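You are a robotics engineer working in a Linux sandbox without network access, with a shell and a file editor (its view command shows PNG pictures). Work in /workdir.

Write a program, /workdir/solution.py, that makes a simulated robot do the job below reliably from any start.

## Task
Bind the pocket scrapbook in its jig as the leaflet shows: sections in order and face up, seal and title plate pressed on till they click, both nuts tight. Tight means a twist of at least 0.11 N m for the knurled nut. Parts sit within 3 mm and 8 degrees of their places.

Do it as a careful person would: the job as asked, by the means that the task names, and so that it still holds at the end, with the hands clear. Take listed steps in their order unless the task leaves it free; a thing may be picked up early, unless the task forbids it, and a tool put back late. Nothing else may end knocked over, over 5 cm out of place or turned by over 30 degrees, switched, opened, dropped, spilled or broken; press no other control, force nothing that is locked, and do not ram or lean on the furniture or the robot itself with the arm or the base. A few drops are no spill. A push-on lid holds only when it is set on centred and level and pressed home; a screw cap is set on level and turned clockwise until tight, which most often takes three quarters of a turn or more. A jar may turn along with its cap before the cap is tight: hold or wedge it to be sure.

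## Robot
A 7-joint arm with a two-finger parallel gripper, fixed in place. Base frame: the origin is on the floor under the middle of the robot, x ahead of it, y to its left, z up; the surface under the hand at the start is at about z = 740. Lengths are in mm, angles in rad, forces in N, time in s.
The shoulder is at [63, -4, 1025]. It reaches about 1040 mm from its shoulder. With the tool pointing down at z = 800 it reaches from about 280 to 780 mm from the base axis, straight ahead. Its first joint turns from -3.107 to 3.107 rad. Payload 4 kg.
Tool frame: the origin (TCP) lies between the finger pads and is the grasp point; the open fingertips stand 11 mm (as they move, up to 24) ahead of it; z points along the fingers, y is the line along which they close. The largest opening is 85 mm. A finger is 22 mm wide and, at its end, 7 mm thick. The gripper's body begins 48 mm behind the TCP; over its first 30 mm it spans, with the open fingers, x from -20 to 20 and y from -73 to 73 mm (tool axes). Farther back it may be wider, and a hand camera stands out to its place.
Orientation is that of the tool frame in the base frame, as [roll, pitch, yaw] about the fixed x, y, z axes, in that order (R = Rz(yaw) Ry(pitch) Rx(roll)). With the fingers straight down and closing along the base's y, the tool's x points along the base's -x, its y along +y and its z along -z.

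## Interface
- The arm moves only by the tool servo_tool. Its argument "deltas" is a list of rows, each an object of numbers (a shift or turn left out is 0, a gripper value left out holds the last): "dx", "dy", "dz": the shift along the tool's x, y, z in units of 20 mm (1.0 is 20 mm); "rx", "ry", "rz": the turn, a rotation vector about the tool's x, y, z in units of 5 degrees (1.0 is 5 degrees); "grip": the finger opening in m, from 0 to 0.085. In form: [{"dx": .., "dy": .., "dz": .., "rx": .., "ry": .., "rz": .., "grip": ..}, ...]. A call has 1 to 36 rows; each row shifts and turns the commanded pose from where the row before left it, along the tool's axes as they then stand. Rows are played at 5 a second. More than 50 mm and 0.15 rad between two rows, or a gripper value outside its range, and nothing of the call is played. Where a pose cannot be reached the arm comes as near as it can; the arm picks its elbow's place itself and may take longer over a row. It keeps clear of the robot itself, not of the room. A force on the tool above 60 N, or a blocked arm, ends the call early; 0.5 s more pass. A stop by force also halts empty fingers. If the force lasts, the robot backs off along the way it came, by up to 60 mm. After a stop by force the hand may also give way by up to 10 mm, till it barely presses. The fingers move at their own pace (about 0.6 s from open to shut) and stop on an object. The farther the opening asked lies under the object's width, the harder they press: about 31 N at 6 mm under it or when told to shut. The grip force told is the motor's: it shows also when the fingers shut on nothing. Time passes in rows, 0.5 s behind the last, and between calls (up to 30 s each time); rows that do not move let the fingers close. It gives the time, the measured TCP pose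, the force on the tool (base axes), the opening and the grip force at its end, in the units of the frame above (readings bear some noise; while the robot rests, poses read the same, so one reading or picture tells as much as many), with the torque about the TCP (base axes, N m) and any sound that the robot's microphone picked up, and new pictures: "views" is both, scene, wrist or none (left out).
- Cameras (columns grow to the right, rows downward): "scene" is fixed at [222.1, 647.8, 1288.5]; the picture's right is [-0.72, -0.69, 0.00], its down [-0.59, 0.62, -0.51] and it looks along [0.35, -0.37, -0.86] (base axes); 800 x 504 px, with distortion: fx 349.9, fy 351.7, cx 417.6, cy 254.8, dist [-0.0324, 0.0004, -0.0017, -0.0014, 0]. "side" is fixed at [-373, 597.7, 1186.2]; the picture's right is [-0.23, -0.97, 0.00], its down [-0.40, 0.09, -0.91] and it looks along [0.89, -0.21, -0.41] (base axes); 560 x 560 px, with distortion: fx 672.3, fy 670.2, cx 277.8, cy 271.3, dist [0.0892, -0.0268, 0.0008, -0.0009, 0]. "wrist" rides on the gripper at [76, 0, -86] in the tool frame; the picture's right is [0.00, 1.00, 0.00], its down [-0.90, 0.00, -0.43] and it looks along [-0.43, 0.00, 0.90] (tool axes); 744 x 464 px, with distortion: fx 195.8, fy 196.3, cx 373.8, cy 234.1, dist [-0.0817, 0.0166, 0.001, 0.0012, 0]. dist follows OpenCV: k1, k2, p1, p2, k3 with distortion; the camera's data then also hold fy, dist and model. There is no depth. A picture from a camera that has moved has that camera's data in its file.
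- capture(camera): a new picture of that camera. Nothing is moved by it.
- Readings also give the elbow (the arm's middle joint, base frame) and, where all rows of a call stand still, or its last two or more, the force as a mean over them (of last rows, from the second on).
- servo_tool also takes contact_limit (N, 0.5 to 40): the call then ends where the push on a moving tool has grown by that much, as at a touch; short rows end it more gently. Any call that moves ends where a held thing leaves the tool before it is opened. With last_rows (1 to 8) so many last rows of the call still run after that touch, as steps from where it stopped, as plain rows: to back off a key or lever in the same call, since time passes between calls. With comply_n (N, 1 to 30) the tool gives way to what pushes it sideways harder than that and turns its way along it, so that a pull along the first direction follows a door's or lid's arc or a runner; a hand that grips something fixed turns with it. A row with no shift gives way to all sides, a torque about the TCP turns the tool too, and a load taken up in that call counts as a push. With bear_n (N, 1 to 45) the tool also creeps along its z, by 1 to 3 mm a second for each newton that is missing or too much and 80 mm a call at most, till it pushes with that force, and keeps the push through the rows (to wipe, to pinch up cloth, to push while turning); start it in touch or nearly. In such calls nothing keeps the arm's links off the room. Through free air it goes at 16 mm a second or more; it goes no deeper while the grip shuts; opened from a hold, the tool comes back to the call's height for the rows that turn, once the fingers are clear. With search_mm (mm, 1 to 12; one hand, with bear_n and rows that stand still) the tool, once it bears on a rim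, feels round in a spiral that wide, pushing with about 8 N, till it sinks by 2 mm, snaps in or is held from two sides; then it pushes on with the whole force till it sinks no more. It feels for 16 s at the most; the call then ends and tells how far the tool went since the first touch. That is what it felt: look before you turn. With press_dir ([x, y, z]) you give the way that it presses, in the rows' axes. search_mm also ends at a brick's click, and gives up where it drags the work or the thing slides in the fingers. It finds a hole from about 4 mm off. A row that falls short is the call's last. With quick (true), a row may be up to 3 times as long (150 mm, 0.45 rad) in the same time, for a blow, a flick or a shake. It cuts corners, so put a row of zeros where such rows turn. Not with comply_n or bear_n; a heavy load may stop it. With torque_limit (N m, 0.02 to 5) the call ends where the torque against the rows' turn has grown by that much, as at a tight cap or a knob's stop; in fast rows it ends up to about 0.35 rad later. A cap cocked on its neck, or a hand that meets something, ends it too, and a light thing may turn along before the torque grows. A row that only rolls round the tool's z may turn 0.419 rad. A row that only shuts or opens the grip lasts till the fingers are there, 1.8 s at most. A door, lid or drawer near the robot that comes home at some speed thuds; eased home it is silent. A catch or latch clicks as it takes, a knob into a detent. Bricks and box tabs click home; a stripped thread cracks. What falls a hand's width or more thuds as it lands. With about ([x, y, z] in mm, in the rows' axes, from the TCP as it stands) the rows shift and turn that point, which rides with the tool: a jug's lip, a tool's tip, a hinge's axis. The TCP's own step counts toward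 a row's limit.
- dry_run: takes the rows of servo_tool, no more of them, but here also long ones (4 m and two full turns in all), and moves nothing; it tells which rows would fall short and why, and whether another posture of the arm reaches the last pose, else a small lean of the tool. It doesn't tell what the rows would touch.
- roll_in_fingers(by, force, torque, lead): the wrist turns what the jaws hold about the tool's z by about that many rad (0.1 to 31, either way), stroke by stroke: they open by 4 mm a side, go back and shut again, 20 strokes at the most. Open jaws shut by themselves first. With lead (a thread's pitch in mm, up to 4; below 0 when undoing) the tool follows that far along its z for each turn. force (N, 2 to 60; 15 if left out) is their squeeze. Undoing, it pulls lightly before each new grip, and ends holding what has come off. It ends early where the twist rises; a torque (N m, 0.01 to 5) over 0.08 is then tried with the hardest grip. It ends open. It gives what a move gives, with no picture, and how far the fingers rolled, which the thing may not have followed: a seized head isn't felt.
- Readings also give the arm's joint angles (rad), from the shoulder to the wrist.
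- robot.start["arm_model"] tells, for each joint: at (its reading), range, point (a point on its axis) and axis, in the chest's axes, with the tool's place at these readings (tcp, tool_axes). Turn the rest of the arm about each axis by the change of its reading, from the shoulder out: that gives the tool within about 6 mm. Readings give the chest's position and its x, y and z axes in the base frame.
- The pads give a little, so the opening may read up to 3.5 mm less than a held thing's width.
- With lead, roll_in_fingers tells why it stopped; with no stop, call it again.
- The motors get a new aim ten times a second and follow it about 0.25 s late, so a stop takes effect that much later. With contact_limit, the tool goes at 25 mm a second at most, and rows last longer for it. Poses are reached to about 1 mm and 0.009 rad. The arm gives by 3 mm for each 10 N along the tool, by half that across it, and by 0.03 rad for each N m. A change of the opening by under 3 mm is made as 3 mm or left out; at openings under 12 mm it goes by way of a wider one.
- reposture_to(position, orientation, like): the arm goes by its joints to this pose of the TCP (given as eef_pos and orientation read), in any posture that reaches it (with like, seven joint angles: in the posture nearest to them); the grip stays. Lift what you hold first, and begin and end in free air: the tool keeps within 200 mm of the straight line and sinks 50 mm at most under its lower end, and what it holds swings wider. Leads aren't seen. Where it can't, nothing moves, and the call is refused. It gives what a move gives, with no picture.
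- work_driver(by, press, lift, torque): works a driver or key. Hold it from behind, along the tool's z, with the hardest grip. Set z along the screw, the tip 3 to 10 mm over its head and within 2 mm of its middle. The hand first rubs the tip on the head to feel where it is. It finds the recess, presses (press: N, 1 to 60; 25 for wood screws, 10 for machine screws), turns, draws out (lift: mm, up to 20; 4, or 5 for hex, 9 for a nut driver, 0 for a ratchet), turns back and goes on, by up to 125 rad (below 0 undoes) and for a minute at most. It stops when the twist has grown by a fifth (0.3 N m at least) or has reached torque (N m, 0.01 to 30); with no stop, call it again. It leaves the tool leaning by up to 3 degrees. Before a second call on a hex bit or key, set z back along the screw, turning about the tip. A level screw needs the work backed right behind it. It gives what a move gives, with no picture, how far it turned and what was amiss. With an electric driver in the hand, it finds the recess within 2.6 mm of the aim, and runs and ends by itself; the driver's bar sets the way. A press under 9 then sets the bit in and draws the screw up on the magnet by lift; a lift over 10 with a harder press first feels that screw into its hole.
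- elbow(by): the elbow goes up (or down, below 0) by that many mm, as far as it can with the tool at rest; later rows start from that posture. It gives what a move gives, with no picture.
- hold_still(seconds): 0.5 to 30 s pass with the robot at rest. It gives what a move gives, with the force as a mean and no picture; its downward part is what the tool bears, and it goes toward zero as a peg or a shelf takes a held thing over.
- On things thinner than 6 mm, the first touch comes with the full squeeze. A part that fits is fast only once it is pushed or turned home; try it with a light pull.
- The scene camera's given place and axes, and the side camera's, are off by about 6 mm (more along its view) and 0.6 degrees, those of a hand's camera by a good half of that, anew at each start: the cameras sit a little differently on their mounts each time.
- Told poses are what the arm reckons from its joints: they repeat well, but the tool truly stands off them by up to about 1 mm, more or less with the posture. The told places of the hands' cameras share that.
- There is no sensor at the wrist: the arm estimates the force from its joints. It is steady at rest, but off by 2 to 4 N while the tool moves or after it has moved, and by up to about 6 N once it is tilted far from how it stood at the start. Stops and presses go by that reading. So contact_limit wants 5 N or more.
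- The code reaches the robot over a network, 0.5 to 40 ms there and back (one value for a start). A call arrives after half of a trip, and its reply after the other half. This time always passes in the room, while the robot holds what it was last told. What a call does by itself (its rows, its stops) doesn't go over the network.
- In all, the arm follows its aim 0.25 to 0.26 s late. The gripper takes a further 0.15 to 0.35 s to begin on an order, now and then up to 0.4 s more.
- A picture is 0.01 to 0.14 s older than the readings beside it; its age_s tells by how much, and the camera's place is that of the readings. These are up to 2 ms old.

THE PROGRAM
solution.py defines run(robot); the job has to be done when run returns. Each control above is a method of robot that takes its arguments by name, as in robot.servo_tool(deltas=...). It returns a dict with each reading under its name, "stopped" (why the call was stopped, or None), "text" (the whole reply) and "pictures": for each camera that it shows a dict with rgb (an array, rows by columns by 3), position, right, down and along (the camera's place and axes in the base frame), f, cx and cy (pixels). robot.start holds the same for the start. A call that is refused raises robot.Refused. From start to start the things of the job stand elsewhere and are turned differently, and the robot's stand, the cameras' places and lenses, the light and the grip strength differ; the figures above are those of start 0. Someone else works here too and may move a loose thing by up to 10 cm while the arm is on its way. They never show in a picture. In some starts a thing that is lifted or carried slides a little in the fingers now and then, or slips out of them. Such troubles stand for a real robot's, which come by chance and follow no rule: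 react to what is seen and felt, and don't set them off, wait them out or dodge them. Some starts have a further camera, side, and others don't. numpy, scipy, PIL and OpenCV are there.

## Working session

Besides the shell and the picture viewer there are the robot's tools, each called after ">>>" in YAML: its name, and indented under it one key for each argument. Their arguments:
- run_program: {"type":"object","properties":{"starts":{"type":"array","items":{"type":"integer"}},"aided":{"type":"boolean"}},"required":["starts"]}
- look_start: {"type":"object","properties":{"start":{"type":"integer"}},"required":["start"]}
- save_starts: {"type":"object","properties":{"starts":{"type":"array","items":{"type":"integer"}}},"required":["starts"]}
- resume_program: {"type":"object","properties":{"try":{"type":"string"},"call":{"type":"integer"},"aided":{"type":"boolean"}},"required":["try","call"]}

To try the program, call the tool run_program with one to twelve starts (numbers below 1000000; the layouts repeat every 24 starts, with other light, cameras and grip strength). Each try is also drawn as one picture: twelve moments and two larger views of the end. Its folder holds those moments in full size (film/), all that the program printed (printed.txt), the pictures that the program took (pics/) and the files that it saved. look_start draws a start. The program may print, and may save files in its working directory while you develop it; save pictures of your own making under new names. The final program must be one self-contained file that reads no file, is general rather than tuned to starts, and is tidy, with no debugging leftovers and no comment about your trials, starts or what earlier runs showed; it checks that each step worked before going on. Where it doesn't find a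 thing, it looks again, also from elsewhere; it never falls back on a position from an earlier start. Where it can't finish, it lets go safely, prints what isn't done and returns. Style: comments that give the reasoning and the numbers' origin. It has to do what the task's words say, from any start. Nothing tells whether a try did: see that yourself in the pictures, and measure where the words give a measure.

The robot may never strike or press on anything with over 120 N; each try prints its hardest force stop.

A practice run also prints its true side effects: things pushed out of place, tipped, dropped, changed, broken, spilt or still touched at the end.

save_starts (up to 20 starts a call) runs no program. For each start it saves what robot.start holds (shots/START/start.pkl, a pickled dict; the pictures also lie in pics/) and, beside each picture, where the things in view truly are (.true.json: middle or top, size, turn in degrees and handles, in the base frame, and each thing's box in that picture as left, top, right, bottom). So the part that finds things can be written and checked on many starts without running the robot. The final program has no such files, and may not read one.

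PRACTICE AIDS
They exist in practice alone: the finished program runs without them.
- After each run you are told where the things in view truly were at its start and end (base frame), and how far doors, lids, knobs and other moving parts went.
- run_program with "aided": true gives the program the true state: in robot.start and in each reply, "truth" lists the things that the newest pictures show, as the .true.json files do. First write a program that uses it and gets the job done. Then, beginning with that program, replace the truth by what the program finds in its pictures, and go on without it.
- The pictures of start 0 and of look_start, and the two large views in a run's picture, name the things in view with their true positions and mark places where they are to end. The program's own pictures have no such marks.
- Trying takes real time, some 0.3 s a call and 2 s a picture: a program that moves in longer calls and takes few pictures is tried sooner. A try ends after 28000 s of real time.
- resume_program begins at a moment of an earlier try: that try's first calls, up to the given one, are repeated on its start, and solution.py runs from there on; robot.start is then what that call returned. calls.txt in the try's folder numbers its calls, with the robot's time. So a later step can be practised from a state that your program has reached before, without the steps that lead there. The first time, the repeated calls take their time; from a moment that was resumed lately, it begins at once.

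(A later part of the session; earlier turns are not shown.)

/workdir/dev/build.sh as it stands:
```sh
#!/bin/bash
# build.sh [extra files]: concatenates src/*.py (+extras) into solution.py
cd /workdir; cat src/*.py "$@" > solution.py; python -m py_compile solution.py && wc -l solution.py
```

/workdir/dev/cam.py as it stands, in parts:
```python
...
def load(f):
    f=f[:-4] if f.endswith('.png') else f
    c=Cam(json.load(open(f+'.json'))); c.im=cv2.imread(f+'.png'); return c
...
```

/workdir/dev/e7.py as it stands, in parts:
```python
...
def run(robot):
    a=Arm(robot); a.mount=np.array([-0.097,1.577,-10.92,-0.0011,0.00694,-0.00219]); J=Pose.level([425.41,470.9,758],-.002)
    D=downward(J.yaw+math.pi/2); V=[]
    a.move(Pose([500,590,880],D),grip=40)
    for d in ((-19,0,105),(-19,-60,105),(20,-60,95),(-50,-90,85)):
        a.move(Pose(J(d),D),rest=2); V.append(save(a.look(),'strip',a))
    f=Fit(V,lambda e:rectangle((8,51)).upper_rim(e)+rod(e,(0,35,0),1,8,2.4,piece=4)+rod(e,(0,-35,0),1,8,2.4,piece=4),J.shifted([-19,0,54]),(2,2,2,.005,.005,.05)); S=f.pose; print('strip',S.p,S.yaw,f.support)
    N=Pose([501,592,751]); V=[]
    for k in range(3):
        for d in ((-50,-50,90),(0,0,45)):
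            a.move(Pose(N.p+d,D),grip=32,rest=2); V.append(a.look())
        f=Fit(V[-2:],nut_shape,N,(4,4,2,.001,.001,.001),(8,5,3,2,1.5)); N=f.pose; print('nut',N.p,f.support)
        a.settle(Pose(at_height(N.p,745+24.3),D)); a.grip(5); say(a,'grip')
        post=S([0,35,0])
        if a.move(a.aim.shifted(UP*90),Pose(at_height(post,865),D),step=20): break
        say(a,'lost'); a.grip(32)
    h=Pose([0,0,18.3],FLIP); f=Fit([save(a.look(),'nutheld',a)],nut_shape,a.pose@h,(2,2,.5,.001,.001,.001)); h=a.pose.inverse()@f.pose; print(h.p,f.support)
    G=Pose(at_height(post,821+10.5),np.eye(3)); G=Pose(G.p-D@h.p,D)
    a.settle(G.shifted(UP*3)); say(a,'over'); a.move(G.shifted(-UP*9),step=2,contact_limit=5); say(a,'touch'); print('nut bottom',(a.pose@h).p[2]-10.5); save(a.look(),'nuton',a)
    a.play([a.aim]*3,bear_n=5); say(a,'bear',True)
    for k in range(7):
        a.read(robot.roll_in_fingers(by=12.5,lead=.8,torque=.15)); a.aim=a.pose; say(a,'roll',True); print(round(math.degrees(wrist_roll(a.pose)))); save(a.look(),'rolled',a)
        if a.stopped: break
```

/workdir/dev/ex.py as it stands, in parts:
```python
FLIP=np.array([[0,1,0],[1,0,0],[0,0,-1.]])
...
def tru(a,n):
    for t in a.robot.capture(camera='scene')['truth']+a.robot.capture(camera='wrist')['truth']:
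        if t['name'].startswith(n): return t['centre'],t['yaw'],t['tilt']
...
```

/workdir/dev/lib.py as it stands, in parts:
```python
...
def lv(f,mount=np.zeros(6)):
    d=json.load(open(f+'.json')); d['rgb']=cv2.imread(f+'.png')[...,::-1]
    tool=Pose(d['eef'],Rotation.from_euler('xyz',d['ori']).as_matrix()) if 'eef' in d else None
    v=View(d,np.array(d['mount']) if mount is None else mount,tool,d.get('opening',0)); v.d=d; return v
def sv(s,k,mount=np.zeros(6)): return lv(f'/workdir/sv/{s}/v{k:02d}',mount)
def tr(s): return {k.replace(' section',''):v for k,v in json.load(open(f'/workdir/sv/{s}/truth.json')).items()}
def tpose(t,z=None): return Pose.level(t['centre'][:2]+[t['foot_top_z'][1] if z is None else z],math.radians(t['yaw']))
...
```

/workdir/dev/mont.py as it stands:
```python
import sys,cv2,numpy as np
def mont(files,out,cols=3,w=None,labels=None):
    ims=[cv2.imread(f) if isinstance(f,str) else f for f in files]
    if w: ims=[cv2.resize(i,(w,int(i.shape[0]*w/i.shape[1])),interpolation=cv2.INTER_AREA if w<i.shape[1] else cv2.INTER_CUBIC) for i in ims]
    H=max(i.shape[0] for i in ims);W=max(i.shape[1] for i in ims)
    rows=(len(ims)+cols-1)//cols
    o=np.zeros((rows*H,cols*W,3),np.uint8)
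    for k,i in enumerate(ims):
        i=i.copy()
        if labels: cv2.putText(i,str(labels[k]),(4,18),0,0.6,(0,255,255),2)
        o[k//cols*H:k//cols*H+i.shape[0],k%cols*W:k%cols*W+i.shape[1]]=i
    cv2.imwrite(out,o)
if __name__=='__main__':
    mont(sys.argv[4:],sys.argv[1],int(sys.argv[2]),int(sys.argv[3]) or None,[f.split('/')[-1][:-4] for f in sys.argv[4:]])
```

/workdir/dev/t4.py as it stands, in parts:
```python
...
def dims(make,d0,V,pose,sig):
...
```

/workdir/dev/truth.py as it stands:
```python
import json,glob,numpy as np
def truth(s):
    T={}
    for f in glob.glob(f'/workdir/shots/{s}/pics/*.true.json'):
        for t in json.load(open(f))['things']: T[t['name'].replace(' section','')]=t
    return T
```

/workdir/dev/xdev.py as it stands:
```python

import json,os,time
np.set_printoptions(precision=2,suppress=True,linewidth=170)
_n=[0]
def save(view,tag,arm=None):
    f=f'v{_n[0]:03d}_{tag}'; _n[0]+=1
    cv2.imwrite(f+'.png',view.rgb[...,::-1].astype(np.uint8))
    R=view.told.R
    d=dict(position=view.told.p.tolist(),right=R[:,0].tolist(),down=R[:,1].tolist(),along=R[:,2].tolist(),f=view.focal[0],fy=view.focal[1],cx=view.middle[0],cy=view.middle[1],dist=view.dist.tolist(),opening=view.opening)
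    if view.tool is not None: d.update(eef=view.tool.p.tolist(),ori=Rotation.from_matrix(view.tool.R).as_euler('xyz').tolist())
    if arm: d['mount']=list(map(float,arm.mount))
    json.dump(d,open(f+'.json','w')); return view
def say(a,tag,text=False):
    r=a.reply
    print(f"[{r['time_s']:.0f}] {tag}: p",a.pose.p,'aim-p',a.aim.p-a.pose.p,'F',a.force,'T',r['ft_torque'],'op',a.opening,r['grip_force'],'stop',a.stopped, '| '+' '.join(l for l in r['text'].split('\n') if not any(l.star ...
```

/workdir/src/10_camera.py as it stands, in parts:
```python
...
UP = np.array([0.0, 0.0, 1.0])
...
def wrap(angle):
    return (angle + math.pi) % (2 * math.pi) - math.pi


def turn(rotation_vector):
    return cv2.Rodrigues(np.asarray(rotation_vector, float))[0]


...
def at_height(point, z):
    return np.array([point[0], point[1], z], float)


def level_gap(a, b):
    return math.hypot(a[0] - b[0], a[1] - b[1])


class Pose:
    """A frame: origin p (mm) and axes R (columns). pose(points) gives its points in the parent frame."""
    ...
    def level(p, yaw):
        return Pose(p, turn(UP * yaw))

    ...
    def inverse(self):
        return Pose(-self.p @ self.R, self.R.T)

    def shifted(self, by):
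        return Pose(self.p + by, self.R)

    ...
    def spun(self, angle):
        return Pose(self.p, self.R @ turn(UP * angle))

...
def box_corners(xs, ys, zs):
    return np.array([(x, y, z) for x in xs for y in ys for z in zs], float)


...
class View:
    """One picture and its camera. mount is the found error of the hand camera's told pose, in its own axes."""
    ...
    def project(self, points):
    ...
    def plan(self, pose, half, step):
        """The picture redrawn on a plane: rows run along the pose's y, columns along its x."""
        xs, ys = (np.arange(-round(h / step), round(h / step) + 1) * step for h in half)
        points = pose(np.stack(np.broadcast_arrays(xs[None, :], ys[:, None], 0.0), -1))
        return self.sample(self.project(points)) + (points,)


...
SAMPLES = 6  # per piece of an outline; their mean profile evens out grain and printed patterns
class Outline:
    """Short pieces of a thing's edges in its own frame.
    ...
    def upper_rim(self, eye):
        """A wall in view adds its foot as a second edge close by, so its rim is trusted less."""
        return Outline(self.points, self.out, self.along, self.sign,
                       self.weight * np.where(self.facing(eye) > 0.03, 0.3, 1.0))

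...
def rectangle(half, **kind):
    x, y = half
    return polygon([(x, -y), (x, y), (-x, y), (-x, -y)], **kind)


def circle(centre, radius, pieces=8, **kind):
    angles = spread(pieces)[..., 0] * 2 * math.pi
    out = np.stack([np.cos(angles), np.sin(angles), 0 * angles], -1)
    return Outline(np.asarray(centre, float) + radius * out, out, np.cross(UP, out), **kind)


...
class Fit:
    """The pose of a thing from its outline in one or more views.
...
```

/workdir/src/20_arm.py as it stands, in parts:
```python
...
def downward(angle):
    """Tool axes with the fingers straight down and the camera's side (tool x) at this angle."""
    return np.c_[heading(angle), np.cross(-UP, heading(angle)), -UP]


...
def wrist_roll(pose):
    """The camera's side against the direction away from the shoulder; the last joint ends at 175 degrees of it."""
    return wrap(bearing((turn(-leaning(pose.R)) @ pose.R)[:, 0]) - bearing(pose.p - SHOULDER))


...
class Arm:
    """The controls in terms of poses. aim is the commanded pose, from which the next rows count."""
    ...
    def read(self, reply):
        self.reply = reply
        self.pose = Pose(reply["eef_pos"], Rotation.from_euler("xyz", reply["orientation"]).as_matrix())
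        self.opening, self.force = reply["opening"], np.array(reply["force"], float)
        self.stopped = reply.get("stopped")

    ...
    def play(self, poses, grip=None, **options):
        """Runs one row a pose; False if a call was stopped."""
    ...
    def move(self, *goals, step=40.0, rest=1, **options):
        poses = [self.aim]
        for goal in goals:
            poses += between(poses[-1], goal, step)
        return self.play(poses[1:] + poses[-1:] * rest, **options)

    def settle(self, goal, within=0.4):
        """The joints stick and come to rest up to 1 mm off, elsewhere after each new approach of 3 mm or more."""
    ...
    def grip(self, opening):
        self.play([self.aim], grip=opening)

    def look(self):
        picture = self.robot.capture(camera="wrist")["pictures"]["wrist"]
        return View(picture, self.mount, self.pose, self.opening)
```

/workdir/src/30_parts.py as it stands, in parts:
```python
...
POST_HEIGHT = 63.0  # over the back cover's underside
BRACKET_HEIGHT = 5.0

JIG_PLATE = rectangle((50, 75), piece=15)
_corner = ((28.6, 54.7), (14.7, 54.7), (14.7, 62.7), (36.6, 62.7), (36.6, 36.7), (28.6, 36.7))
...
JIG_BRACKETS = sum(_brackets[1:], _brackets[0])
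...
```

View /workdir/runs/018_start0/film.png

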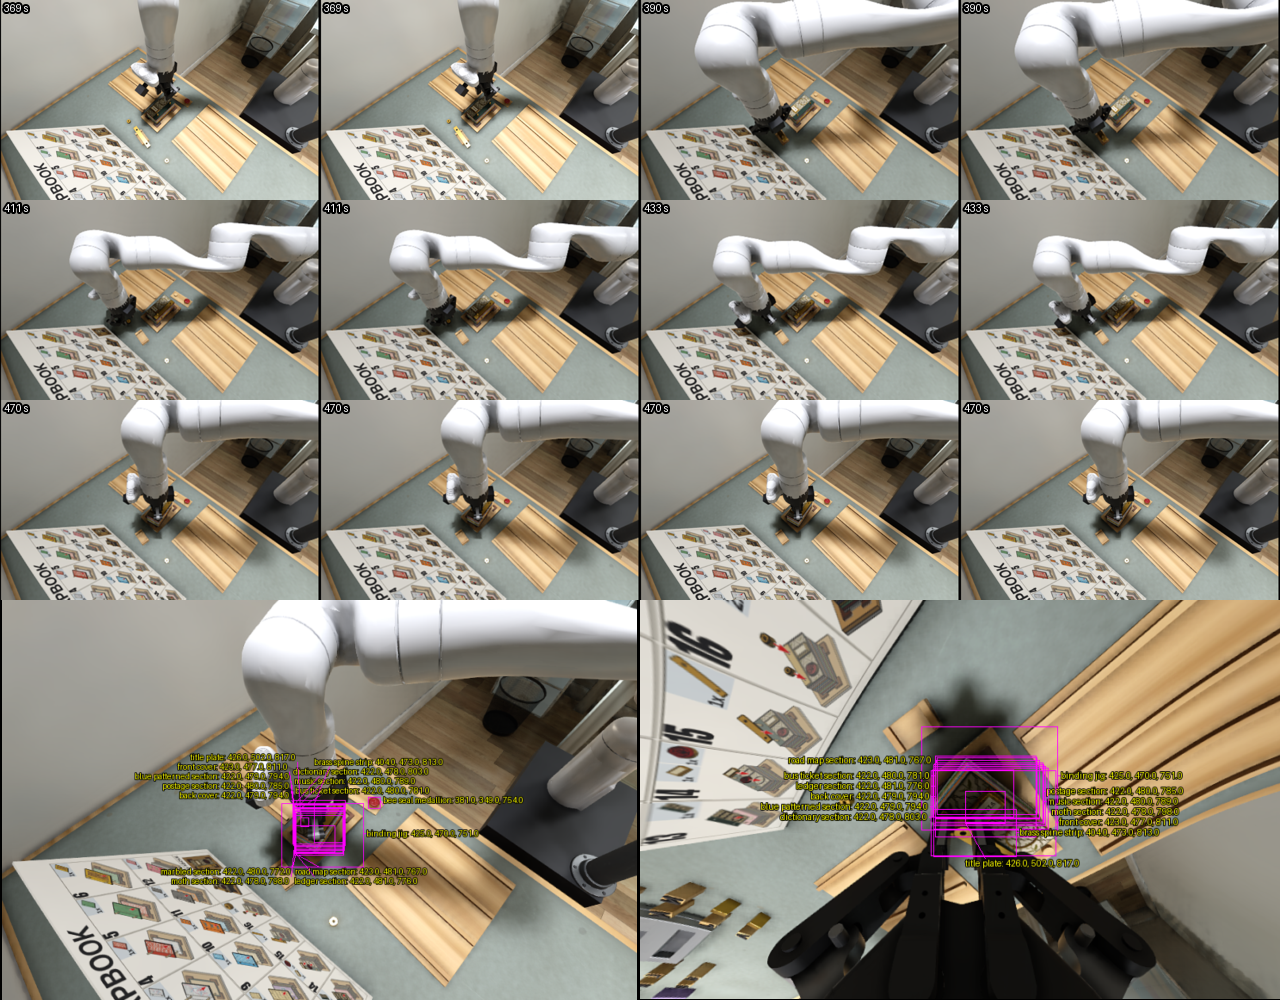

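```bash
cd /workdir; python - <<'EOF'
import json,numpy as np
d=json.load(open('start0/pics/000_scene.json'))
r=np.array(d['right'])*(417-d['cx'])/d['f']+np.array(d['down'])*(405-d['cy'])/d['fy']*1.006+d['along'];p=np.array(d['position']);print(p+r*(750-p[2])/r[2])
s=open('dev/e7.py').read()
s=s.replace("Pose([501,592,751])","Pose([NX,NY,750.5])").replace("(4,4,2,.001,.001,.001),(8,5,3,2,1.5)","(8,8,2,.001,.001,.001),(16,12,8,5,3,2,1.5)")
q=p+r*(750-p[2])/r[2]; s=s.replace('NX,NY',f'{q[0]:.0f},{q[1]:.0f}')
s=s[:s.index("    a.play([a.aim]*3,bear_n=5)")]+'''    a.play([a.aim]*3,bear_n=4); say(a,'bear',True)
    for stroke in range(3):
        for k in range(4):
            a.play([a.aim.spun(.2*(i+1)) for i in range(4)],bear_n=4); r=a.reply; print(stroke,k,a.pose.p,a.force,r['ft_torque'][2],a.opening,round(math.degrees(wrist_roll(a.pose))),r['text'].split('heard')[1:],a.stopped)
        print(tru(a,'back')); save(a.look(),'turned',a)
        a.grip(24); save(a.look(),'open',a); a.play([Pose(G.p,a.aim.R).shifted(UP*(a.aim.p[2]-G.p[2])).spun(-.2*(i+1)) for i in range(16)]); save(a.look(),'back',a); a.grip(8); say(a,'regrip')
'''
open('dev/e8.py','w').write(s)
EOF
dev/build.sh dev/xdev.py dev/ex.py dev/e8.py
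```

```text
[272.03705832 596.69244736 750.        ]
554 solution.py
```

>>> resume_program:
  try: "017_start0"
  call: 442
  aided: true

```text
start 0: the program ran to its end; ended at 483 s after 57 calls; force stops 0; side effects: tj nut1 is still touched; picture: runs/019_start0/film.png
truly, at the start (base frame, mm): binding jig middle [425.0, 470.0, 751.0], turned 0.0 degrees; back cover middle [269.0, 339.0, 783.0], turned -3.0 degrees; road map section middle [617.0, 479.0, 753.0], turned 1.0 degrees; marbled section middle [93.0, 348.0, 753.0], turned -2.0 degrees; ledger section middle [625.0, 340.0, 753.0], turned 5.0 degrees; bus ticket section middle [276.0, 479.0, 753.0], turned -4.0 degrees; postage section middle [705.0, 484.0, 753.0], turned 1.0 degrees; music section middle [181.0, 344.0, 753.0], turned -2.0 degrees; blue patterned section middle [529.0, 474.0, 753.0], turned 5.0 degrees; moth section middle [100.0, 488.0, 753.0], turned -4.0 degrees; dictionary section middle [713.0, 345.0, 753.0], turned 1.0 degrees; shell section middle [188.0, 484.0, 753.0], turned -2.0 degrees; front cover middle [537.0, 335.0, 753.0], turned 3.0 degrees; brass spine strip middle [409.0, 598.0, 752.0], turned 82.0 degrees; bee seal medallion middle [380.0, 349.0, 754.0], turned 5.0 degrees; title plate middle [443.0, 355.0, 753.0], turned 5.0 degrees
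truly, at the end (base frame, mm): binding jig middle [425.0, 470.0, 751.0], turned 0.0 degrees; back cover middle [425.0, 470.0, 789.0], turned 0.0 degrees; road map section middle [426.0, 470.0, 763.0], turned 0.0 degrees; marbled section middle [425.0, 470.0, 767.0], turned -1.0 degrees; ledger section middle [426.0, 471.0, 772.0], turned 0.0 degrees; bus ticket section middle [425.0, 470.0, 776.0], turned 0.0 degrees; postage section middle [426.0, 471.0, 781.0], turned 0.0 degrees; music section middle [425.0, 471.0, 785.0], turned 0.0 degrees; blue patterned section middle [425.0, 471.0, 789.0], turned 0.0 degrees; moth section middle [425.0, 471.0, 794.0], turned 0.0 degrees; dictionary section middle [425.0, 470.0, 798.0], turned 0.0 degrees; shell section middle [425.0, 470.0, 803.0], turned 0.0 degrees; front cover middle [425.0, 470.0, 807.0], turned 0.0 degrees; brass spine strip middle [406.0, 470.0, 809.0], turned 180.0 degrees; bee seal medallion middle [381.0, 349.0, 754.0], turned 6.0 degrees; title plate middle [434.0, 494.0, 810.0], turned 0.0 degrees
strip [406.75 471.04 811.57] -0.0023099227337299993 0.7403858155440831
nut [271.56 598.42 742.23] 0.4896059815842448
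[432] grip: p [271.6 598.6 769.7] aim-p [-0.02 -0.09 -0.17] F [ 0.5 -1.3  0.2] T [0.13, 0.11, 0.04] op 16.0 27.8 stop None 
[-3.45  0.69 18.13] 0.8931404908057543
[437] over: p [406.1 509.1 852.3] aim-p [0.03 0.23 0.2 ] F [ 1.  -1.5  0.1] T [0.11, 0.17, 0.02] op 16.0 27.9 stop None 
[438] touch: p [405.9 509.1 845.7] aim-p [0.24 0.32 0.07] F [ 1.5 -1.1  0.8] T [0.15, 0.19, 0.03] op 16.0 27.4 stop stopped in row 6: the force on the tool changed by as much as was asked; the commanded pose now lies on the row's line, as far along as the tool got 
nut bottom 817.0837919689516
[440] bear: p [405.9 509.2 845.7] aim-p [0. 0. 0.] F [ 0.8 -1.8  3.9] T [0.12, 0.2, 0.04] op 16.0 27.7 stop None | mean force: [0.92, -1.69, 3.32]
0 0 [407.7 508.1 846. ] [ 1.9 -4.3  3.4] 0.11 16.0 -12 [] None
0 1 [408.4 506.5 846.1] [ 2.8 -5.4  3.8] 0.1 16.0 -57 [] None
0 2 [407.2 507.2 846.8] [ 0.8 -5.   3.7] -0.04 16.0 -104 [] None
0 3 [405.6 508.3 846.8] [-1.  -4.5  4.6] -0.05 16.0 -149 [] None
([424.0, 474.0, 795.0], 0.0, 6)
[454] regrip: p [406.4 510.5 844.5] aim-p [-0.09 -0.34  0.87] F [-1.  -1.2 -1. ] T [-0.1, -0.07, 0.01] op 15.7 21.2 stop None 
1 0 [408.6 509.4 844.4] [ 1.7 -4.2  4.8] -0.07 14.8 -12 [] None
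1 1 [408.6 508.2 845.1] [ 2.2 -6.6  4.7] -0.04 14.8 -58 [] None
1 2 [407.6 509.3 845.7] [ 1.1 -4.5  5.7] -0.05 14.8 -103 [] None
1 3 [406.  510.6 845.6] [-2.  -5.8  4.3] -0.05 14.8 -149 [] None
([425.0, 476.0, 798.0], -1.0, 9)
[469] regrip: p [406.5 509.8 843.5] aim-p [-0.13 -0.18  0.73] F [ 0.1 -1.6 -0.4] T [0.07, 0.02, -0.1] op 14.8 30.8 stop None 
2 0 [409.4 508.9 843.3] [ 1.8 -4.5  3.6] -0.04 14.8 -12 [] None
2 1 [409.6 506.7 843.6] [ 1.7 -5.7  4.2] 0.04 14.8 -57 [] None
2 2 [408.7 506.8 844.2] [ 0.4 -6.8  5.3] -0.07 14.8 -103 [] None
2 3 [405.8 508.8 844.4] [-1.4 -5.4  3.9] -0.09 14.8 -149 [] None
([425.0, 475.0, 796.0], 0.0, 7)
[483] regrip: p [406.4 510.7 842.7] aim-p [-0.09 -0.46  0.64] F [ 0.1 -1.5  0.1] T [0.13, -0.03, 0.03] op 15.1 19.5 stop None
```

```bash
cd /workdir; cat > dev/e9.py <<'EOF'
nut_shape=lambda eye: circle((0,0,0),8,10).upper_rim(eye)+circle((0,0,0),2.6,6,sign=1)
def run(robot):
    a=Arm(robot); a.mount=np.array([-0.097,1.577,-10.92,-0.0011,0.00694,-0.00219]); J=Pose.level([425.41,470.9,758],-.002)
    D=downward(J.yaw+math.pi/2); V=[]
    N=Pose([271.6,595.2,751]); a.move(Pose([500,590,880],D),Pose(N.p+UP*100,D),grip=40)
    for k in range(3):
        V=[]
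        for d in (-30,60,150,90):
            a.move(Pose(N.p+UP*32,downward(math.radians(d))),grip=40,rest=2); V.append(a.look())
        f=Fit(V,nut_shape,N,(4,4,2,.001,.001,.001),(4,3,2,1.5),a.mount); N=f.pose; a.mount=f.mount; print('nut',N.p,f.support,f.mount*[1,1,1,57,57,57])
        a.settle(Pose(at_height(N.p,745+24.3),D),.3); a.grip(5); say(a,'grip')
        post=np.array([406.8,506.0,0])
        if a.move(a.aim.shifted(UP*90),Pose(at_height(post,865),D),step=20): break
        say(a,'lost'); a.grip(32)
    h=Pose([0,0,18.3],FLIP); f=Fit([save(a.look(),'nutheld',a)],nut_shape,a.pose@h,(2,2,.5,.001,.001,.001)); h=a.pose.inverse()@f.pose; print(h.p,f.support)
    G=Pose(at_height(post,821+10.5),np.eye(3)); G=Pose(G.p-D@h.p,D)
    a.settle(G.shifted(UP*3)); say(a,'over'); a.move(G.shifted(-UP*9),step=2,contact_limit=5); say(a,'touch'); print('nut bottom',(a.pose@h).p[2]-10.5); save(a.look(),'nuton',a)
    for k in range(7):
        a.read(robot.roll_in_fingers(by=6,lead=2,torque=.16)); a.aim=a.pose; say(a,'roll',True); print(round(math.degrees(wrist_roll(a.pose))),tru(a,'back')); save(a.look(),'rolled',a)
        if a.stopped: break
    a.move(a.aim.shifted(UP*50)); save(a.look(),'done',a)
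EOF
dev/build.sh dev/xdev.py dev/ex.py dev/e9.py
```

```text
549 solution.py
```

>>> resume_program:
  try: "017_start0"
  call: 442
  aided: true

```text
start 0: the program ran to its end; ended at 644 s after 51 calls; force stops 0; side effects: none; picture: runs/020_start0/film.png
truly, at the start (base frame, mm): binding jig middle [425.0, 470.0, 751.0], turned 0.0 degrees; back cover middle [269.0, 339.0, 783.0], turned -3.0 degrees; road map section middle [617.0, 479.0, 753.0], turned 1.0 degrees; marbled section middle [93.0, 348.0, 753.0], turned -2.0 degrees; ledger section middle [625.0, 340.0, 753.0], turned 5.0 degrees; bus ticket section middle [276.0, 479.0, 753.0], turned -4.0 degrees; postage section middle [705.0, 484.0, 753.0], turned 1.0 degrees; music section middle [181.0, 344.0, 753.0], turned -2.0 degrees; blue patterned section middle [529.0, 474.0, 753.0], turned 5.0 degrees; moth section middle [100.0, 488.0, 753.0], turned -4.0 degrees; dictionary section middle [713.0, 345.0, 753.0], turned 1.0 degrees; shell section middle [188.0, 484.0, 753.0], turned -2.0 degrees; front cover middle [537.0, 335.0, 753.0], turned 3.0 degrees; brass spine strip middle [409.0, 598.0, 752.0], turned 82.0 degrees; bee seal medallion middle [380.0, 349.0, 754.0], turned 5.0 degrees; title plate middle [443.0, 355.0, 753.0], turned 5.0 degrees
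truly, at the end (base frame, mm): binding jig middle [425.0, 470.0, 751.0], turned 0.0 degrees; back cover middle [425.0, 470.0, 789.0], turned 0.0 degrees; road map section middle [426.0, 470.0, 763.0], turned 0.0 degrees; marbled section middle [425.0, 470.0, 768.0], turned 0.0 degrees; ledger section middle [426.0, 471.0, 772.0], turned 0.0 degrees; bus ticket section middle [425.0, 470.0, 777.0], turned 0.0 degrees; postage section middle [425.0, 470.0, 781.0], turned 0.0 degrees; music section middle [425.0, 471.0, 786.0], turned 0.0 degrees; blue patterned section middle [425.0, 471.0, 790.0], turned 0.0 degrees; moth section middle [425.0, 471.0, 794.0], turned 1.0 degrees; dictionary section middle [425.0, 470.0, 799.0], turned 0.0 degrees; shell section middle [425.0, 469.0, 803.0], turned 0.0 degrees; front cover middle [425.0, 469.0, 808.0], turned 0.0 degrees; brass spine strip middle [406.0, 470.0, 810.0], turned 180.0 degrees; bee seal medallion middle [381.0, 349.0, 754.0], turned 6.0 degrees; title plate middle [434.0, 493.0, 811.0], turned 0.0 degrees
nut [271.09 597.15 750.43] 0.33271273021077125 [  0.18   0.02 -15.87  -0.08   0.03   0.01]
[435] grip: p [270.9 597.2 769.4] aim-p [ 0.07 -0.02 -0.01] F [ 0.3 -1.3  0.2] T [0.07, 0.01, 0.11] op 16.0 27.4 stop None 
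[-1.77 -0.03 18.2 ] 0.8617007858068343
[445] over: p [406.9 508.5 852.3] aim-p [-0.04 -0.44  0.24] F [ 0.6 -1.9  0.4] T [0.19, 0.18, 0.02] op 15.7 26.6 stop None 
[447] touch: p [406.8 508.7 845.7] aim-p [ 0.04 -0.81 -0.07] F [ 0.9 -2.1  0.7] T [0.14, 0.06, 0.06] op 15.7 26.7 stop stopped in row 6: the force on the tool changed by as much as was asked; the commanded pose now lies on the row's line, as far along as the tool got 
nut bottom 817.0035820979259
[469] roll: p [404.7 504.8 843.5] aim-p [0. 0. 0.] F [ 0.4 -1.7 -0.2] T [0.27, 0.12, -0.11] op 24.1 0.1 stop None | mean force: [0.7, -2.31, -0.62] fingers rolled: 6.004 strokes: 3
-130 ([424.0, 471.0, 789.0], 0.0, 0)
[500] roll: p [405.9 504.5 843.1] aim-p [0. 0. 0.] F [ 0.7 -1.6  1. ] T [0.17, 0.1, -0.04] op 24.1 0.1 stop None | mean force: [0.79, -1.62, 1.22] fingers rolled: 6.004 strokes: 3
-113 ([425.0, 470.0, 789.0], 0.0, 0)
[531] roll: p [405.8 504.9 842.4] aim-p [0. 0. 0.] F [ 0.1 -2.4  0.7] T [0.16, 0.04, -0.07] op 24.1 0.1 stop None | mean force: [0.03, -2.51, 0.69] fingers rolled: 6.004 strokes: 3
-97 ([424.0, 470.0, 789.0], 0.0, 0)
[562] roll: p [406.5 504.3 841.2] aim-p [0. 0. 0.] F [ 1.1 -1.4  0.5] T [0.13, 0.2, 0.03] op 24.1 0.0 stop None | mean force: [1.14, -1.44, 0.57] fingers rolled: 6.004 strokes: 3
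-81 ([424.0, 470.0, 789.0], 0.0, 0)
[594] roll: p [406.  504.5 840.5] aim-p [0. 0. 0.] F [-0.3 -1.4  0.4] T [0.14, 0.0, -0.07] op 24.1 0.1 stop None | mean force: [-0.4, -1.36, 0.42] fingers rolled: 6.004 strokes: 4
-65 ([425.0, 470.0, 789.0], 0.0, 0)
[625] roll: p [406.1 504.9 839.4] aim-p [0. 0. 0.] F [ 1.2 -1.3 -0.5] T [0.04, 0.17, -0.05] op 24.1 0.0 stop None | mean force: [1.21, -1.4, -0.59] fingers rolled: 6.004 strokes: 4
-48 ([425.0, 470.0, 789.0], 0.0, 0)
[643] roll: p [405.9 505.3 839.3] aim-p [0. 0. 0.] F [ 0.7 -1.4  1. ] T [-0.01, 0.12, -0.04] op 24.1 0.0 stop the twist at the wrist rose to the torque asked for | mean force: [0.35, -1.37, 1.04] fingers rolled: 1.885 strokes: 3 stopped: the twist at the wrist rose to the torque asked for
-133 ([425.0, 470.0, 789.0], 0.0, 0)
```

```bash
cd /workdir/dev
ls ../runs/020_start0/pics | head -30; cat > t10.py <<'EOF'
from lib import *
m=np.array([-0.097,1.577,-10.92,-0.0011,0.00694,-0.00219])
F=sorted(glob.glob('/workdir/runs/020_start0/pics/*wrist.png'))
def crop(f,c,half,size=(370,330)):
    v=lv(f[:-4],m); P=Pose(c)(box_corners((-half[0],half[0]),(-half[1],half[1]),(-half[2],half[2]))); uv=v.project(P); lo=uv.min(0).clip(0).astype(int); hi=uv.max(0).astype(int)
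    c=v.rgb[lo[1]:hi[1],lo[0]:hi[0],::-1].astype(np.uint8); S=min(size[0]/c.shape[1],size[1]/c.shape[0]); return cv2.resize(c,None,fx=S,fy=S,interpolation=cv2.INTER_CUBIC)
ims=[crop(f,[271,596,746],(14,14,6)) for f in F[:4]]+[crop(f,[406,505,818],(16,16,8)) for f in (F[5],F[6],F[-2],F[-1])]
mont(ims,'/workdir/view/a.png',4)
EOF
python t10.py
```

```text
492_wrist.json
492_wrist.png
494_wrist.json
494_wrist.png
496_wrist.json
496_wrist.png
498_wrist.json
498_wrist.png
503_wrist.json
503_wrist.png
511_wrist.json
511_wrist.png
514_scene.json
514_scene.png
515_wrist.json
515_wrist.png
516_wrist.json
516_wrist.png
519_scene.json
519_scene.png
520_wrist.json
520_wrist.png
521_wrist.json
521_wrist.png
524_scene.json
524_scene.png
525_wrist.json
525_wrist.png
526_wrist.json
526_wrist.png
```

View /workdir/view/a.png

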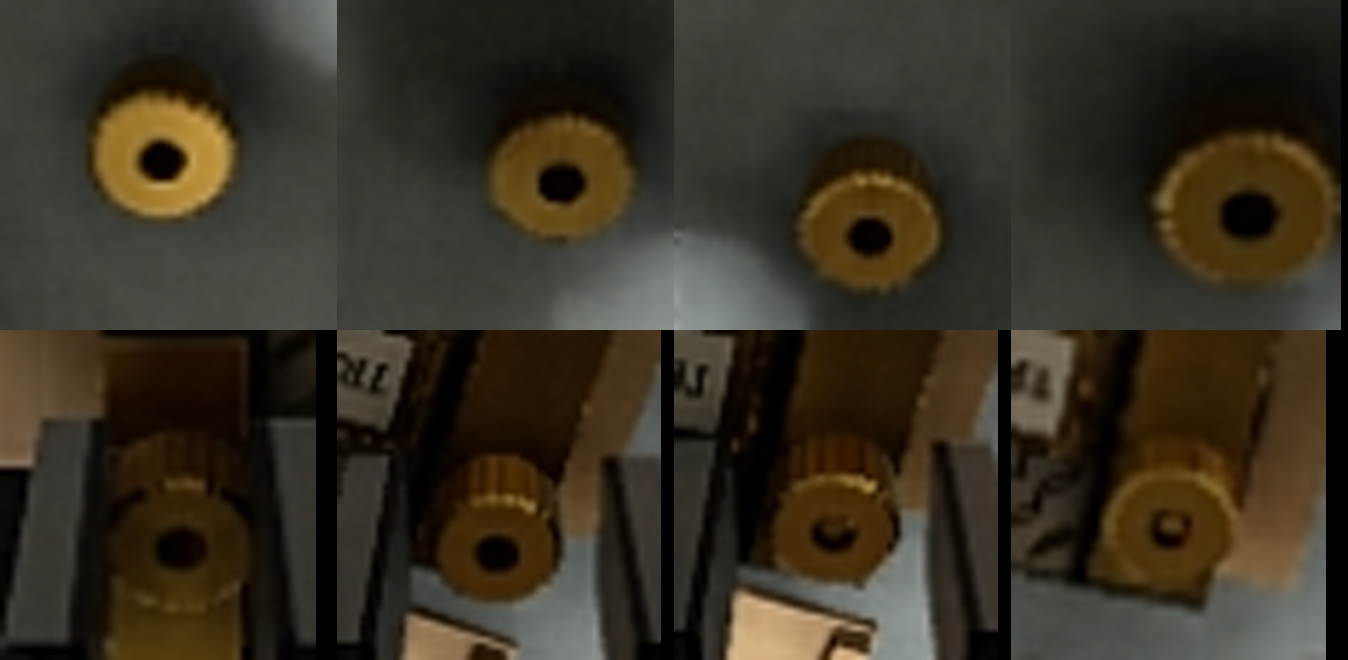

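```bash
cd /workdir; cat > src/15_search.py <<'EOF'


# ---------------------------------------------------------------- searching pictures

class Plan:
    """A picture redrawn from above on a level plane, to be searched for outlines."""

    def __init__(self, view, centre, half, step):
        self.view, self.step = view, step
        self.rgb, self.seen, self.points = view.plan(Pose(centre), (half, half), step)
        # Very flat lines of sight smear the picture beyond use.
        sight = view.camera.p - self.points
        self.seen &= sight[..., 2] > 0.42 * np.linalg.norm(sight, axis=-1)
        smooth = cv2.GaussianBlur(self.rgb, (0, 0), 0.7)
        level = smooth.mean(-1, keepdims=True) + 40
        gx, gy = (cv2.Sobel(smooth, cv2.CV_32F, dx, 1 - dx) / 8 / level for dx in (1, 0))
        self.steepness = np.sqrt((gx * gx + gy * gy).mean(-1))
        # An edge's direction as a doubled angle is the same for either sense of the step, and sums to
        # nothing over a pattern. Its length nears 1 for a clear edge, however strong.
        scale = self.seen / (self.steepness ** 2 + 0.025 ** 2)
        self.field = [cv2.GaussianBlur((part.mean(-1) * scale).astype(np.float32), (0, 0), 0.6)
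                      for part in (gx * gx - gy * gy, 2 * gx * gy)]

    def scores(self, outline, yaw):
        """For each place, the mean agreement of the edges there with the outline at this yaw (1 at best)."""
        R = turn(UP * yaw)
        points = outline.points.reshape(-1, 3) @ R.T
        angle = np.arctan2(*(outline.out.reshape(-1, 3) @ R.T)[:, 1::-1].T)
        weight = np.repeat(outline.weight, SAMPLES) / outline.weight.sum() / SAMPLES
        cells = np.round(points[:, 1::-1] / self.step).astype(int)
        half = np.abs(cells).max(0)
        total = 0
        for part, wave in zip(self.field, (np.cos, np.sin)):
            kernel = np.zeros(2 * half + 1, np.float32)
            np.add.at(kernel, tuple((cells + half).T), weight * wave(2 * angle))
            total = total + cv2.filter2D(part, -1, kernel, borderType=cv2.BORDER_CONSTANT)
        return total

    def matches(self, outline, yaws, least, apart, most=12):
        """The best places and yaws for a flat outline, at least apart mm from each other: (score, pose)."""
        best, which = np.full(self.seen.shape, -1.0, np.float32), np.zeros(self.seen.shape)
        for yaw in yaws:
            scores = self.scores(outline, yaw)
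            which[scores > best] = yaw
            best = np.maximum(best, scores)
        found = []
        while len(found) < most and best.max() > least:
            cell = np.unravel_index(best.argmax(), best.shape)
            found.append((float(best[cell]), Pose.level(self.points[cell], which[cell])))
            cv2.circle(best, (int(cell[1]), int(cell[0])), round(apart / self.step), -1.0, -1)
        return found


def half_turn(step_degrees):
    return np.radians(np.arange(0, 180, step_degrees))
EOF
cd dev; cat > t11.py <<'EOF'
from lib import *
import pickle
flat=Outline(JIG_BRACKETS.points*[1,1,0],JIG_BRACKETS.out,JIG_BRACKETS.along)
inner=flat+JIG_PLATE
for s in range(24):
    T=tr(s); J=tpose(T['binding jig'],758); st=pickle.load(open(f'/workdir/shots/{s}/start.pkl','rb'))
    o=f"{s} start {np.array(st['eef_pos'])} jig-start {level_gap(J.p,st['eef_pos']):.0f} "
    for nm,v,half,step in (('first',sv(s,0),450,1.8),('scene',View(st['pictures']['scene']),600,2.)):
        t=time.time(); P=Plan(v,at_height(st['eef_pos'],760),half,step); m=P.matches(inner,half_turn(4),.1,30,3)
        o+=f"| {nm} "+' '.join(f"{sc:.2f}{'*' if level_gap(p.p,J.p)<30 else ''}" for sc,p in m)+f" {time.time()-t:.1f}s"
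    print(o)
EOF
python t11.py
```

```text
0 start [369.3 275.5 983.6] jig-start 202 | first 0.64* 0.36 0.33 1.2s| scene 0.81* 0.34 0.31 1.2s
1 start [ 280.7  437.6 1008.5] jig-start 148 | first 0.84* 0.29 0.29 1.1s| scene 0.62* 0.34 0.33 1.1s
2 start [307.1 341.6 993.5] jig-start 174 | first 0.73* 0.30 0.28 1.1s| scene 0.69* 0.33 0.31 1.2s
3 start [ 110.6 -446.3 1056.5] jig-start 278 | first 0.77* 0.28 0.26 1.1s| scene 0.36* 0.34 0.29 1.2s
4 start [ 477.1 -179.3 1078.8] jig-start 196 | first 0.74* 0.34 0.30 1.2s| scene 0.73* 0.32 0.32 1.2s
5 start [ 454.    70.8 1069.6] jig-start 381 | first 0.66* 0.29 0.26 1.2s| scene 0.80* 0.38 0.32 1.2s
6 start [ 274.1  369.3 1076. ] jig-start 181 | first 0.66* 0.28 0.27 1.2s| scene 0.69* 0.35 0.34 1.3s
7 start [ 232.1  403.9 1026.8] jig-start 177 | first 0.67* 0.31 0.30 1.2s| scene 0.54* 0.38 0.37 1.2s
8 start [ 206.6  410.7 1056.5] jig-start 188 | first 0.77* 0.32 0.29 1.2s| scene 0.61* 0.41 0.35 1.2s
9 start [ -70.1  369.5 1048.1] jig-start 357 | first 0.81* 0.33 0.32 1.2s| scene 0.77* 0.33 0.31 1.2s
10 start [ 513.2  178.5 1089.8] jig-start 82 | first 0.69* 0.32 0.31 1.1s| scene 0.75* 0.35 0.35 1.2s
11 start [ 120.8  356.5 1082. ] jig-start 311 | first 0.74* 0.30 0.28 1.2s| scene 0.70* 0.33 0.32 1.2s
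12 start [236.7 411.5 988.9] jig-start 305 | first 0.75* 0.28 0.26 1.1s| scene 0.81* 0.32 0.31 1.1s
13 start [542.7  74.8 980.5] jig-start 95 | first 0.67* 0.36 0.30 1.1s| scene 0.73* 0.35 0.32 1.2s
14 start [ 307.1 -341.6 1037.7] jig-start 168 | first 0.75* 0.33 0.32 1.1s| scene 0.69* 0.30 0.30 1.2s
15 start [ 486.5  242.  1060.3] jig-start 349 | first 0.79* 0.30 0.29 1.1s| scene 0.66 0.32 0.31 1.1s
16 start [289.  379.1 986.1] jig-start 98 | first 0.70* 0.30 0.30 1.1s| scene 0.38 0.36 0.36* 1.2s
17 start [ 209.2  410.4 1033.3] jig-start 159 | first 0.83* 0.30 0.29 1.1s| scene 0.81* 0.37 0.34 1.2s
18 start [ 249.2  372.3 1005.1] jig-start 256 | first 0.72* 0.30 0.27 1.2s| scene 0.80* 0.33 0.33 1.2s
19 start [ 491.4  -34.9 1025.9] jig-start 233 | first 0.31 0.29 0.28 1.1s| scene 0.80* 0.31 0.31 1.2s
20 start [ 445.1  116.7 1019.4] jig-start 360 | first 0.72* 0.31 0.29 1.2s| scene 0.81* 0.31 0.29 1.2s
21 start [  54.4  456.6 1044.7] jig-start 371 | first 0.75* 0.28 0.26 1.2s| scene 0.79* 0.33* 0.32 1.3s
22 start [ 193.3  417.2 1017.7] jig-start 238 | first 0.84* 0.29 0.28 1.2s| scene 0.49* 0.33 0.32 1.2s
23 start [ 446.2  112.5 1008.4] jig-start 426 | first 0.55* 0.30 0.30 1.2s| scene 0.79* 0.31 0.30 1.3s
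```

```bash
cd /workdir/dev; cat > t12.py <<'EOF'
from lib import *
from truth import truth
import inspect
for s in range(24):
    A=tr(s); B={}
    for f in glob.glob(f'/workdir/shots/{s}/pics/*.true.json'):
        d=json.load(open(f)); d=d if isinstance(d,list) else d.get('things',d)
        for t in d: B[t['name'].replace(' section','')]=t
    for n in A:
        if n in B and (np.abs(np.array(A[n]['centre'])-B[n]['centre']).max()>1.5 or abs(A[n]['yaw']-B[n]['yaw'])>1.5): print(s,n,B[n]['centre'],B[n]['yaw'],B[n]['tilt'],'->',A[n]['centre'],A[n]['yaw'],A[n]['tilt'])
import pickle
st=pickle.load(open('/workdir/shots/15/start.pkl','rb'))
mont([sv(19,0).rgb[...,::-1].astype(np.uint8),st['pictures']['scene']['rgb'][...,::-1].copy()],'/workdir/view/a.png',2)
print(sv(19,0).d)
EOF
python t12.py
```

```text
{'position': [442.4, -95.5, 1111.0], 'right': [-0.8012, 0.5984, -0.0037], 'down': [0.5387, 0.7239, 0.4311], 'along': [0.2606, 0.3435, -0.9023], 'f': 195.8, 'cx': 373.8, 'cy': 234.1, 'fy': 196.3, 'dist': [-0.0817, 0.0166, 0.001, 0.0012, 0.0], 'model': 'radial', 'age_s': 0.054, 'tag': 'first', 'eef': [489.3, -33.6, 1025.1], 'ori': [-3.138, 0.002, -2.213], 'opening': 0.0, 'q': [-0.721, 1.194, -2.072, 1.531, 1.171, 2.049, 3.067], 'err': 2.596150997149461, 'rgb': array([[[160, 152, 131],
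        [159, 151, 131],
        [158, 151, 131],
        ...,
        [134, 126, 112],
        [137, 130, 115],
        [141, 133, 118]],

       [[159, 151, 130],
        [158, 150, 130],
        [159, 151, 132],
        ...,
        [140, 133, 118],
        [144, 138, 122],
        [147, 141, 126]],

       [[159, 151, 130],
        [157, 148, 128],
        [159, 150, 130],
        ...,
        [147, 140, 125],
        [151, 145, 129],
        [154, 148, 133]],

       ...,

       [[238, 227, 199],
        [235, 224, 197],
        [235, 224, 197],
        ...,
        [216, 200, 171],
        [211, 194, 165],
        [205, 187, 158]],

       [[238, 227, 199],
        [237, 226, 199],
        [236, 225, 198],
        ...,
        [208, 192, 163],
        [202, 185, 157],
        [200, 181, 153]],

       [[238, 227, 199],
        [238, 227, 200],
        [236, 225, 198],
        ...,
        [199, 183, 155],
        [195, 179, 151],
        [197, 179, 151]]], shape=(464, 744, 3), dtype=uint8)}
```

View /workdir/view/a.png

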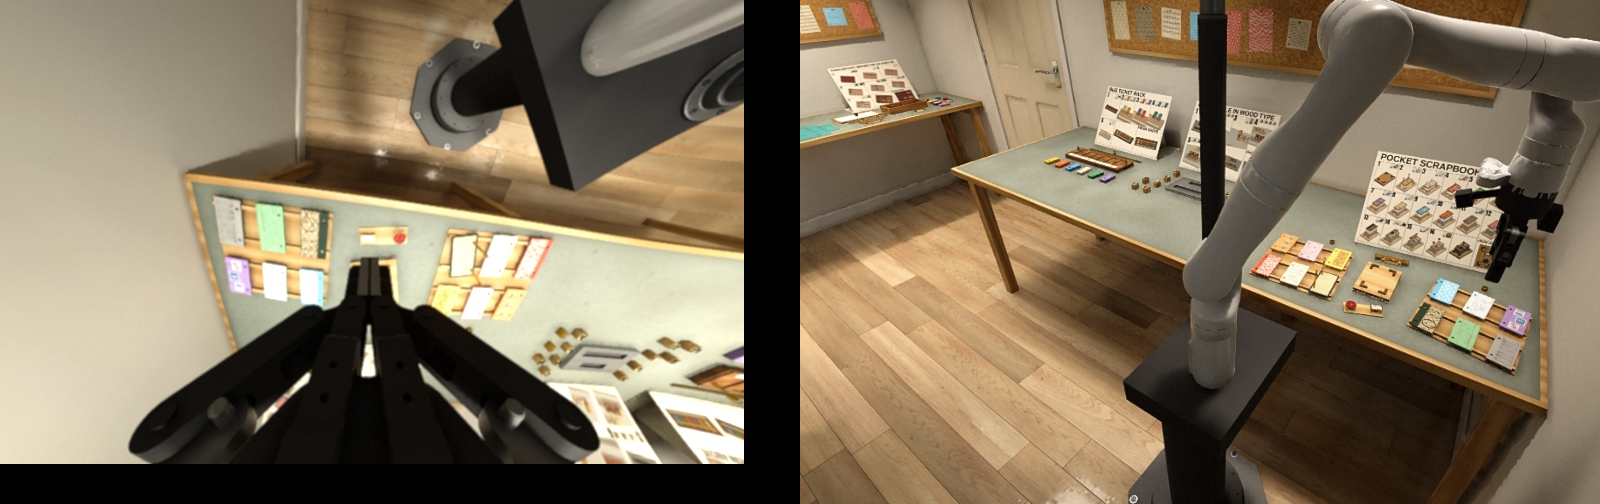

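```bash
cd /workdir/dev
cat > t13.py <<'EOF'
from lib import *
# recalibrate with visual jig top dz and check heights of sections by parallax
from t4 import dims,R
def sec(d):
    o=R(d[:2],(27,53)); h=circle((d[2],d[3],0),d[4],4)+circle((d[2],-d[3],0),d[4],4)
    return lambda e:o.upper_rim(e)+h
M={};out=[]
for s in range(0,24,2):
    V=[sv(s,k) for k in (1,2,3,4,5)]; T=tr(s); g=tpose(T['binding jig'],758)
    f=Fit(V,jig_shape,g,(10,10,.05,.002,.002,.1),(12,8,5,3,2,1.5),np.zeros(6)); m=f.mount
    row=[]
    for n,ks,d0 in (('blue patterned',(1,6,7,12,13),(27,53,-19,35,2.9)),('music',(8,10,11),(27,53,-19,35,2.9)),('front cover',(6,12,13,15),(28,54,-19,35,2.9))):
        d,f2=dims(sec,d0,[sv(s,k,m) for k in ks],tpose(T[n],756),(3,3,4,.003,.003,.05)); row.append(np.r_[d,f2.pose.p[2],f2.support])
    out.append(row)
print(np.median(out,0));print(np.std(out,0))
EOF
python t13.py
```

```text
[[ 27.    52.81 -18.98  35.04   2.92 756.5    0.9 ]
 [ 27.01  52.99 -18.97  34.99   2.68 756.85   0.94]
 [ 27.54  53.88 -18.92  34.67   2.28 754.69   0.76]]
[[0.06 0.09 0.05 0.07 0.08 0.35 0.04]
 [0.1  0.19 0.08 0.12 0.15 0.52 0.02]
 [0.14 0.25 0.21 0.47 0.2  0.45 0.03]]
```

```bash
cd /workdir/dev; sed -i 's/^JIG_PLATE = rectangle((50, 75), piece=15)/JIG_PLATE = rectangle((50, 75), z=-0.8, piece=15)/; s/^BRACKET_HEIGHT = 5.0/BRACKET_HEIGHT = 4.8/' ../src/30_parts.py; cat > t14.py <<'EOF'
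from lib import *
import pickle
from multiprocessing import Pool
cv2.setNumThreads(1)
def one(s):
    T=tr(s); V=[sv(s,k) for k in (1,2,3,4,5)]
    m=Fit(V,jig_shape,tpose(T['binding jig'],758),(10,10,.05,.002,.002,.1),(12,8,5,3,2,1.5),np.zeros(6)).mount
    rows=[]
    for k in (1,6,7,8,9):
        v=sv(s,k,m); t=time.time(); P=Plan(v,at_height(v.camera.p,754),280,1.3); ms=P.matches(rectangle((27.3,53.3)),half_turn(3),.25,25,16); t=time.time()-t
        for sc,p in ms:
            n=min(T,key=lambda n:level_gap(T[n]['centre'],p.p)); g=level_gap(T[n]['centre'],p.p)
            f=[Fit([v],section_shape,p.spun(a),(4,4,3,.02,.02,.1),(4,2,1.5)) for a in (0,math.pi)]
            ok=abs(wrap(p.yaw-math.radians(T[n]['yaw'])))<1.5
            if not ok: f=f[::-1]
            rows.append((s,k,n if g<12 else None,sc,f[0].support,f[1].support,f[0].shown,level_gap(f[0].pose.p,T[n]['centre']),f[0].pose.p[2],level_gap(p.p,v.camera.p)))
    return m,rows
if __name__=='__main__':
    R=Pool(2).map(one,range(24)); json.dump({s:r[0].tolist() for s,r in enumerate(R)},open('mounts.json','w')); rows=sum([r[1] for r in R],[]); pickle.dump(rows,open('det.pkl','wb'))
    for n in sorted(set(str(r[2]) for r in rows)):
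        a=np.array([r[3:] for r in rows if str(r[2])==n]); best=[max([r[3] for r in rows if str(r[2])==n and r[0]==s] or [0]) for s in range(24)]
        print(f'{n:18s}',len(a),'score',np.percentile(a[:,0],[5,50,95]),'min best',round(min(best),2),'sup',np.percentile(a[:,1],[5,50,95]),'flip wrong',int((a[:,2]>a[:,1]).sum()),'gap',np.percentile(a[:,4],[50,95]),'z',np.percentile(a[:,5],[5,50,95]))
EOF
time python t14.py
```

```text
None               1205 score [0.39 0.49 0.58] min best 0.57 sup [0.26 0.48 0.62] flip wrong 852 gap [33.91 83.44] z [751.48 754.63 757.54]
back cover         60 score [0.52 0.77 0.84] min best 0.64 sup [0.61 0.75 0.84] flip wrong 10 gap [4.05 8.4 ] z [746.72 750.76 754.55]
bee seal medallion 1 score [0.46 0.46 0.46] min best 0 sup [0.49 0.49 0.49] flip wrong 0 gap [5.13 5.13] z [754.71 754.71 754.71]
blue patterned     71 score [0.68 0.86 0.9 ] min best 0.82 sup [0.88 0.96 0.99] flip wrong 0 gap [1.21 2.13] z [754.15 755.07 756.13]
bus ticket         72 score [0.45 0.68 0.83] min best 0.61 sup [0.65 0.85 0.95] flip wrong 0 gap [1.21 2.8 ] z [754.77 755.79 758.56]
dictionary         43 score [0.61 0.82 0.89] min best 0.61 sup [0.84 0.92 0.98] flip wrong 0 gap [1.06 2.53] z [754.21 755.52 756.4 ]
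front cover        60 score [0.49 0.63 0.8 ] min best 0.65 sup [0.7  0.8  0.89] flip wrong 24 gap [1.68 4.03] z [753.65 755.08 756.58]
ledger             54 score [0.51 0.71 0.87] min best 0.55 sup [0.85 0.95 0.97] flip wrong 0 gap [1.24 2.61] z [754.03 755.28 756.14]
marbled            38 score [0.39 0.74 0.8 ] min best 0.47 sup [0.67 0.86 0.93] flip wrong 1 gap [1.73 2.94] z [752.05 753.92 754.97]
moth               52 score [0.46 0.6  0.77] min best 0.47 sup [0.58 0.73 0.89] flip wrong 1 gap [1.22 2.42] z [753.48 755.14 757.85]
music              67 score [0.51 0.79 0.88] min best 0.66 sup [0.83 0.94 0.97] flip wrong 0 gap [1.1  2.53] z [754.9  756.02 757.16]
postage            54 score [0.61 0.86 0.92] min best 0.82 sup [0.86 0.94 0.97] flip wrong 0 gap [1.15 2.35] z [753.87 755.26 756.08]
road map           72 score [0.6  0.88 0.93] min best 0.84 sup [0.91 0.97 0.99] flip wrong 0 gap [1.32 2.37] z [755.33 756.41 757.88]
shell              70 score [0.56 0.82 0.87] min best 0.81 sup [0.88 0.95 0.98] flip wrong 0 gap [1.09 2.3 ] z [754.3  755.2  756.44]
title plate        1 score [0.46 0.46 0.46] min best 0 sup [0.42 0.42 0.42] flip wrong 1 gap [5.48 5.48] z [753.63 753.63 753.63]
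real	1m28.566s
user	2m54.206s
sys	0m0.772s
```

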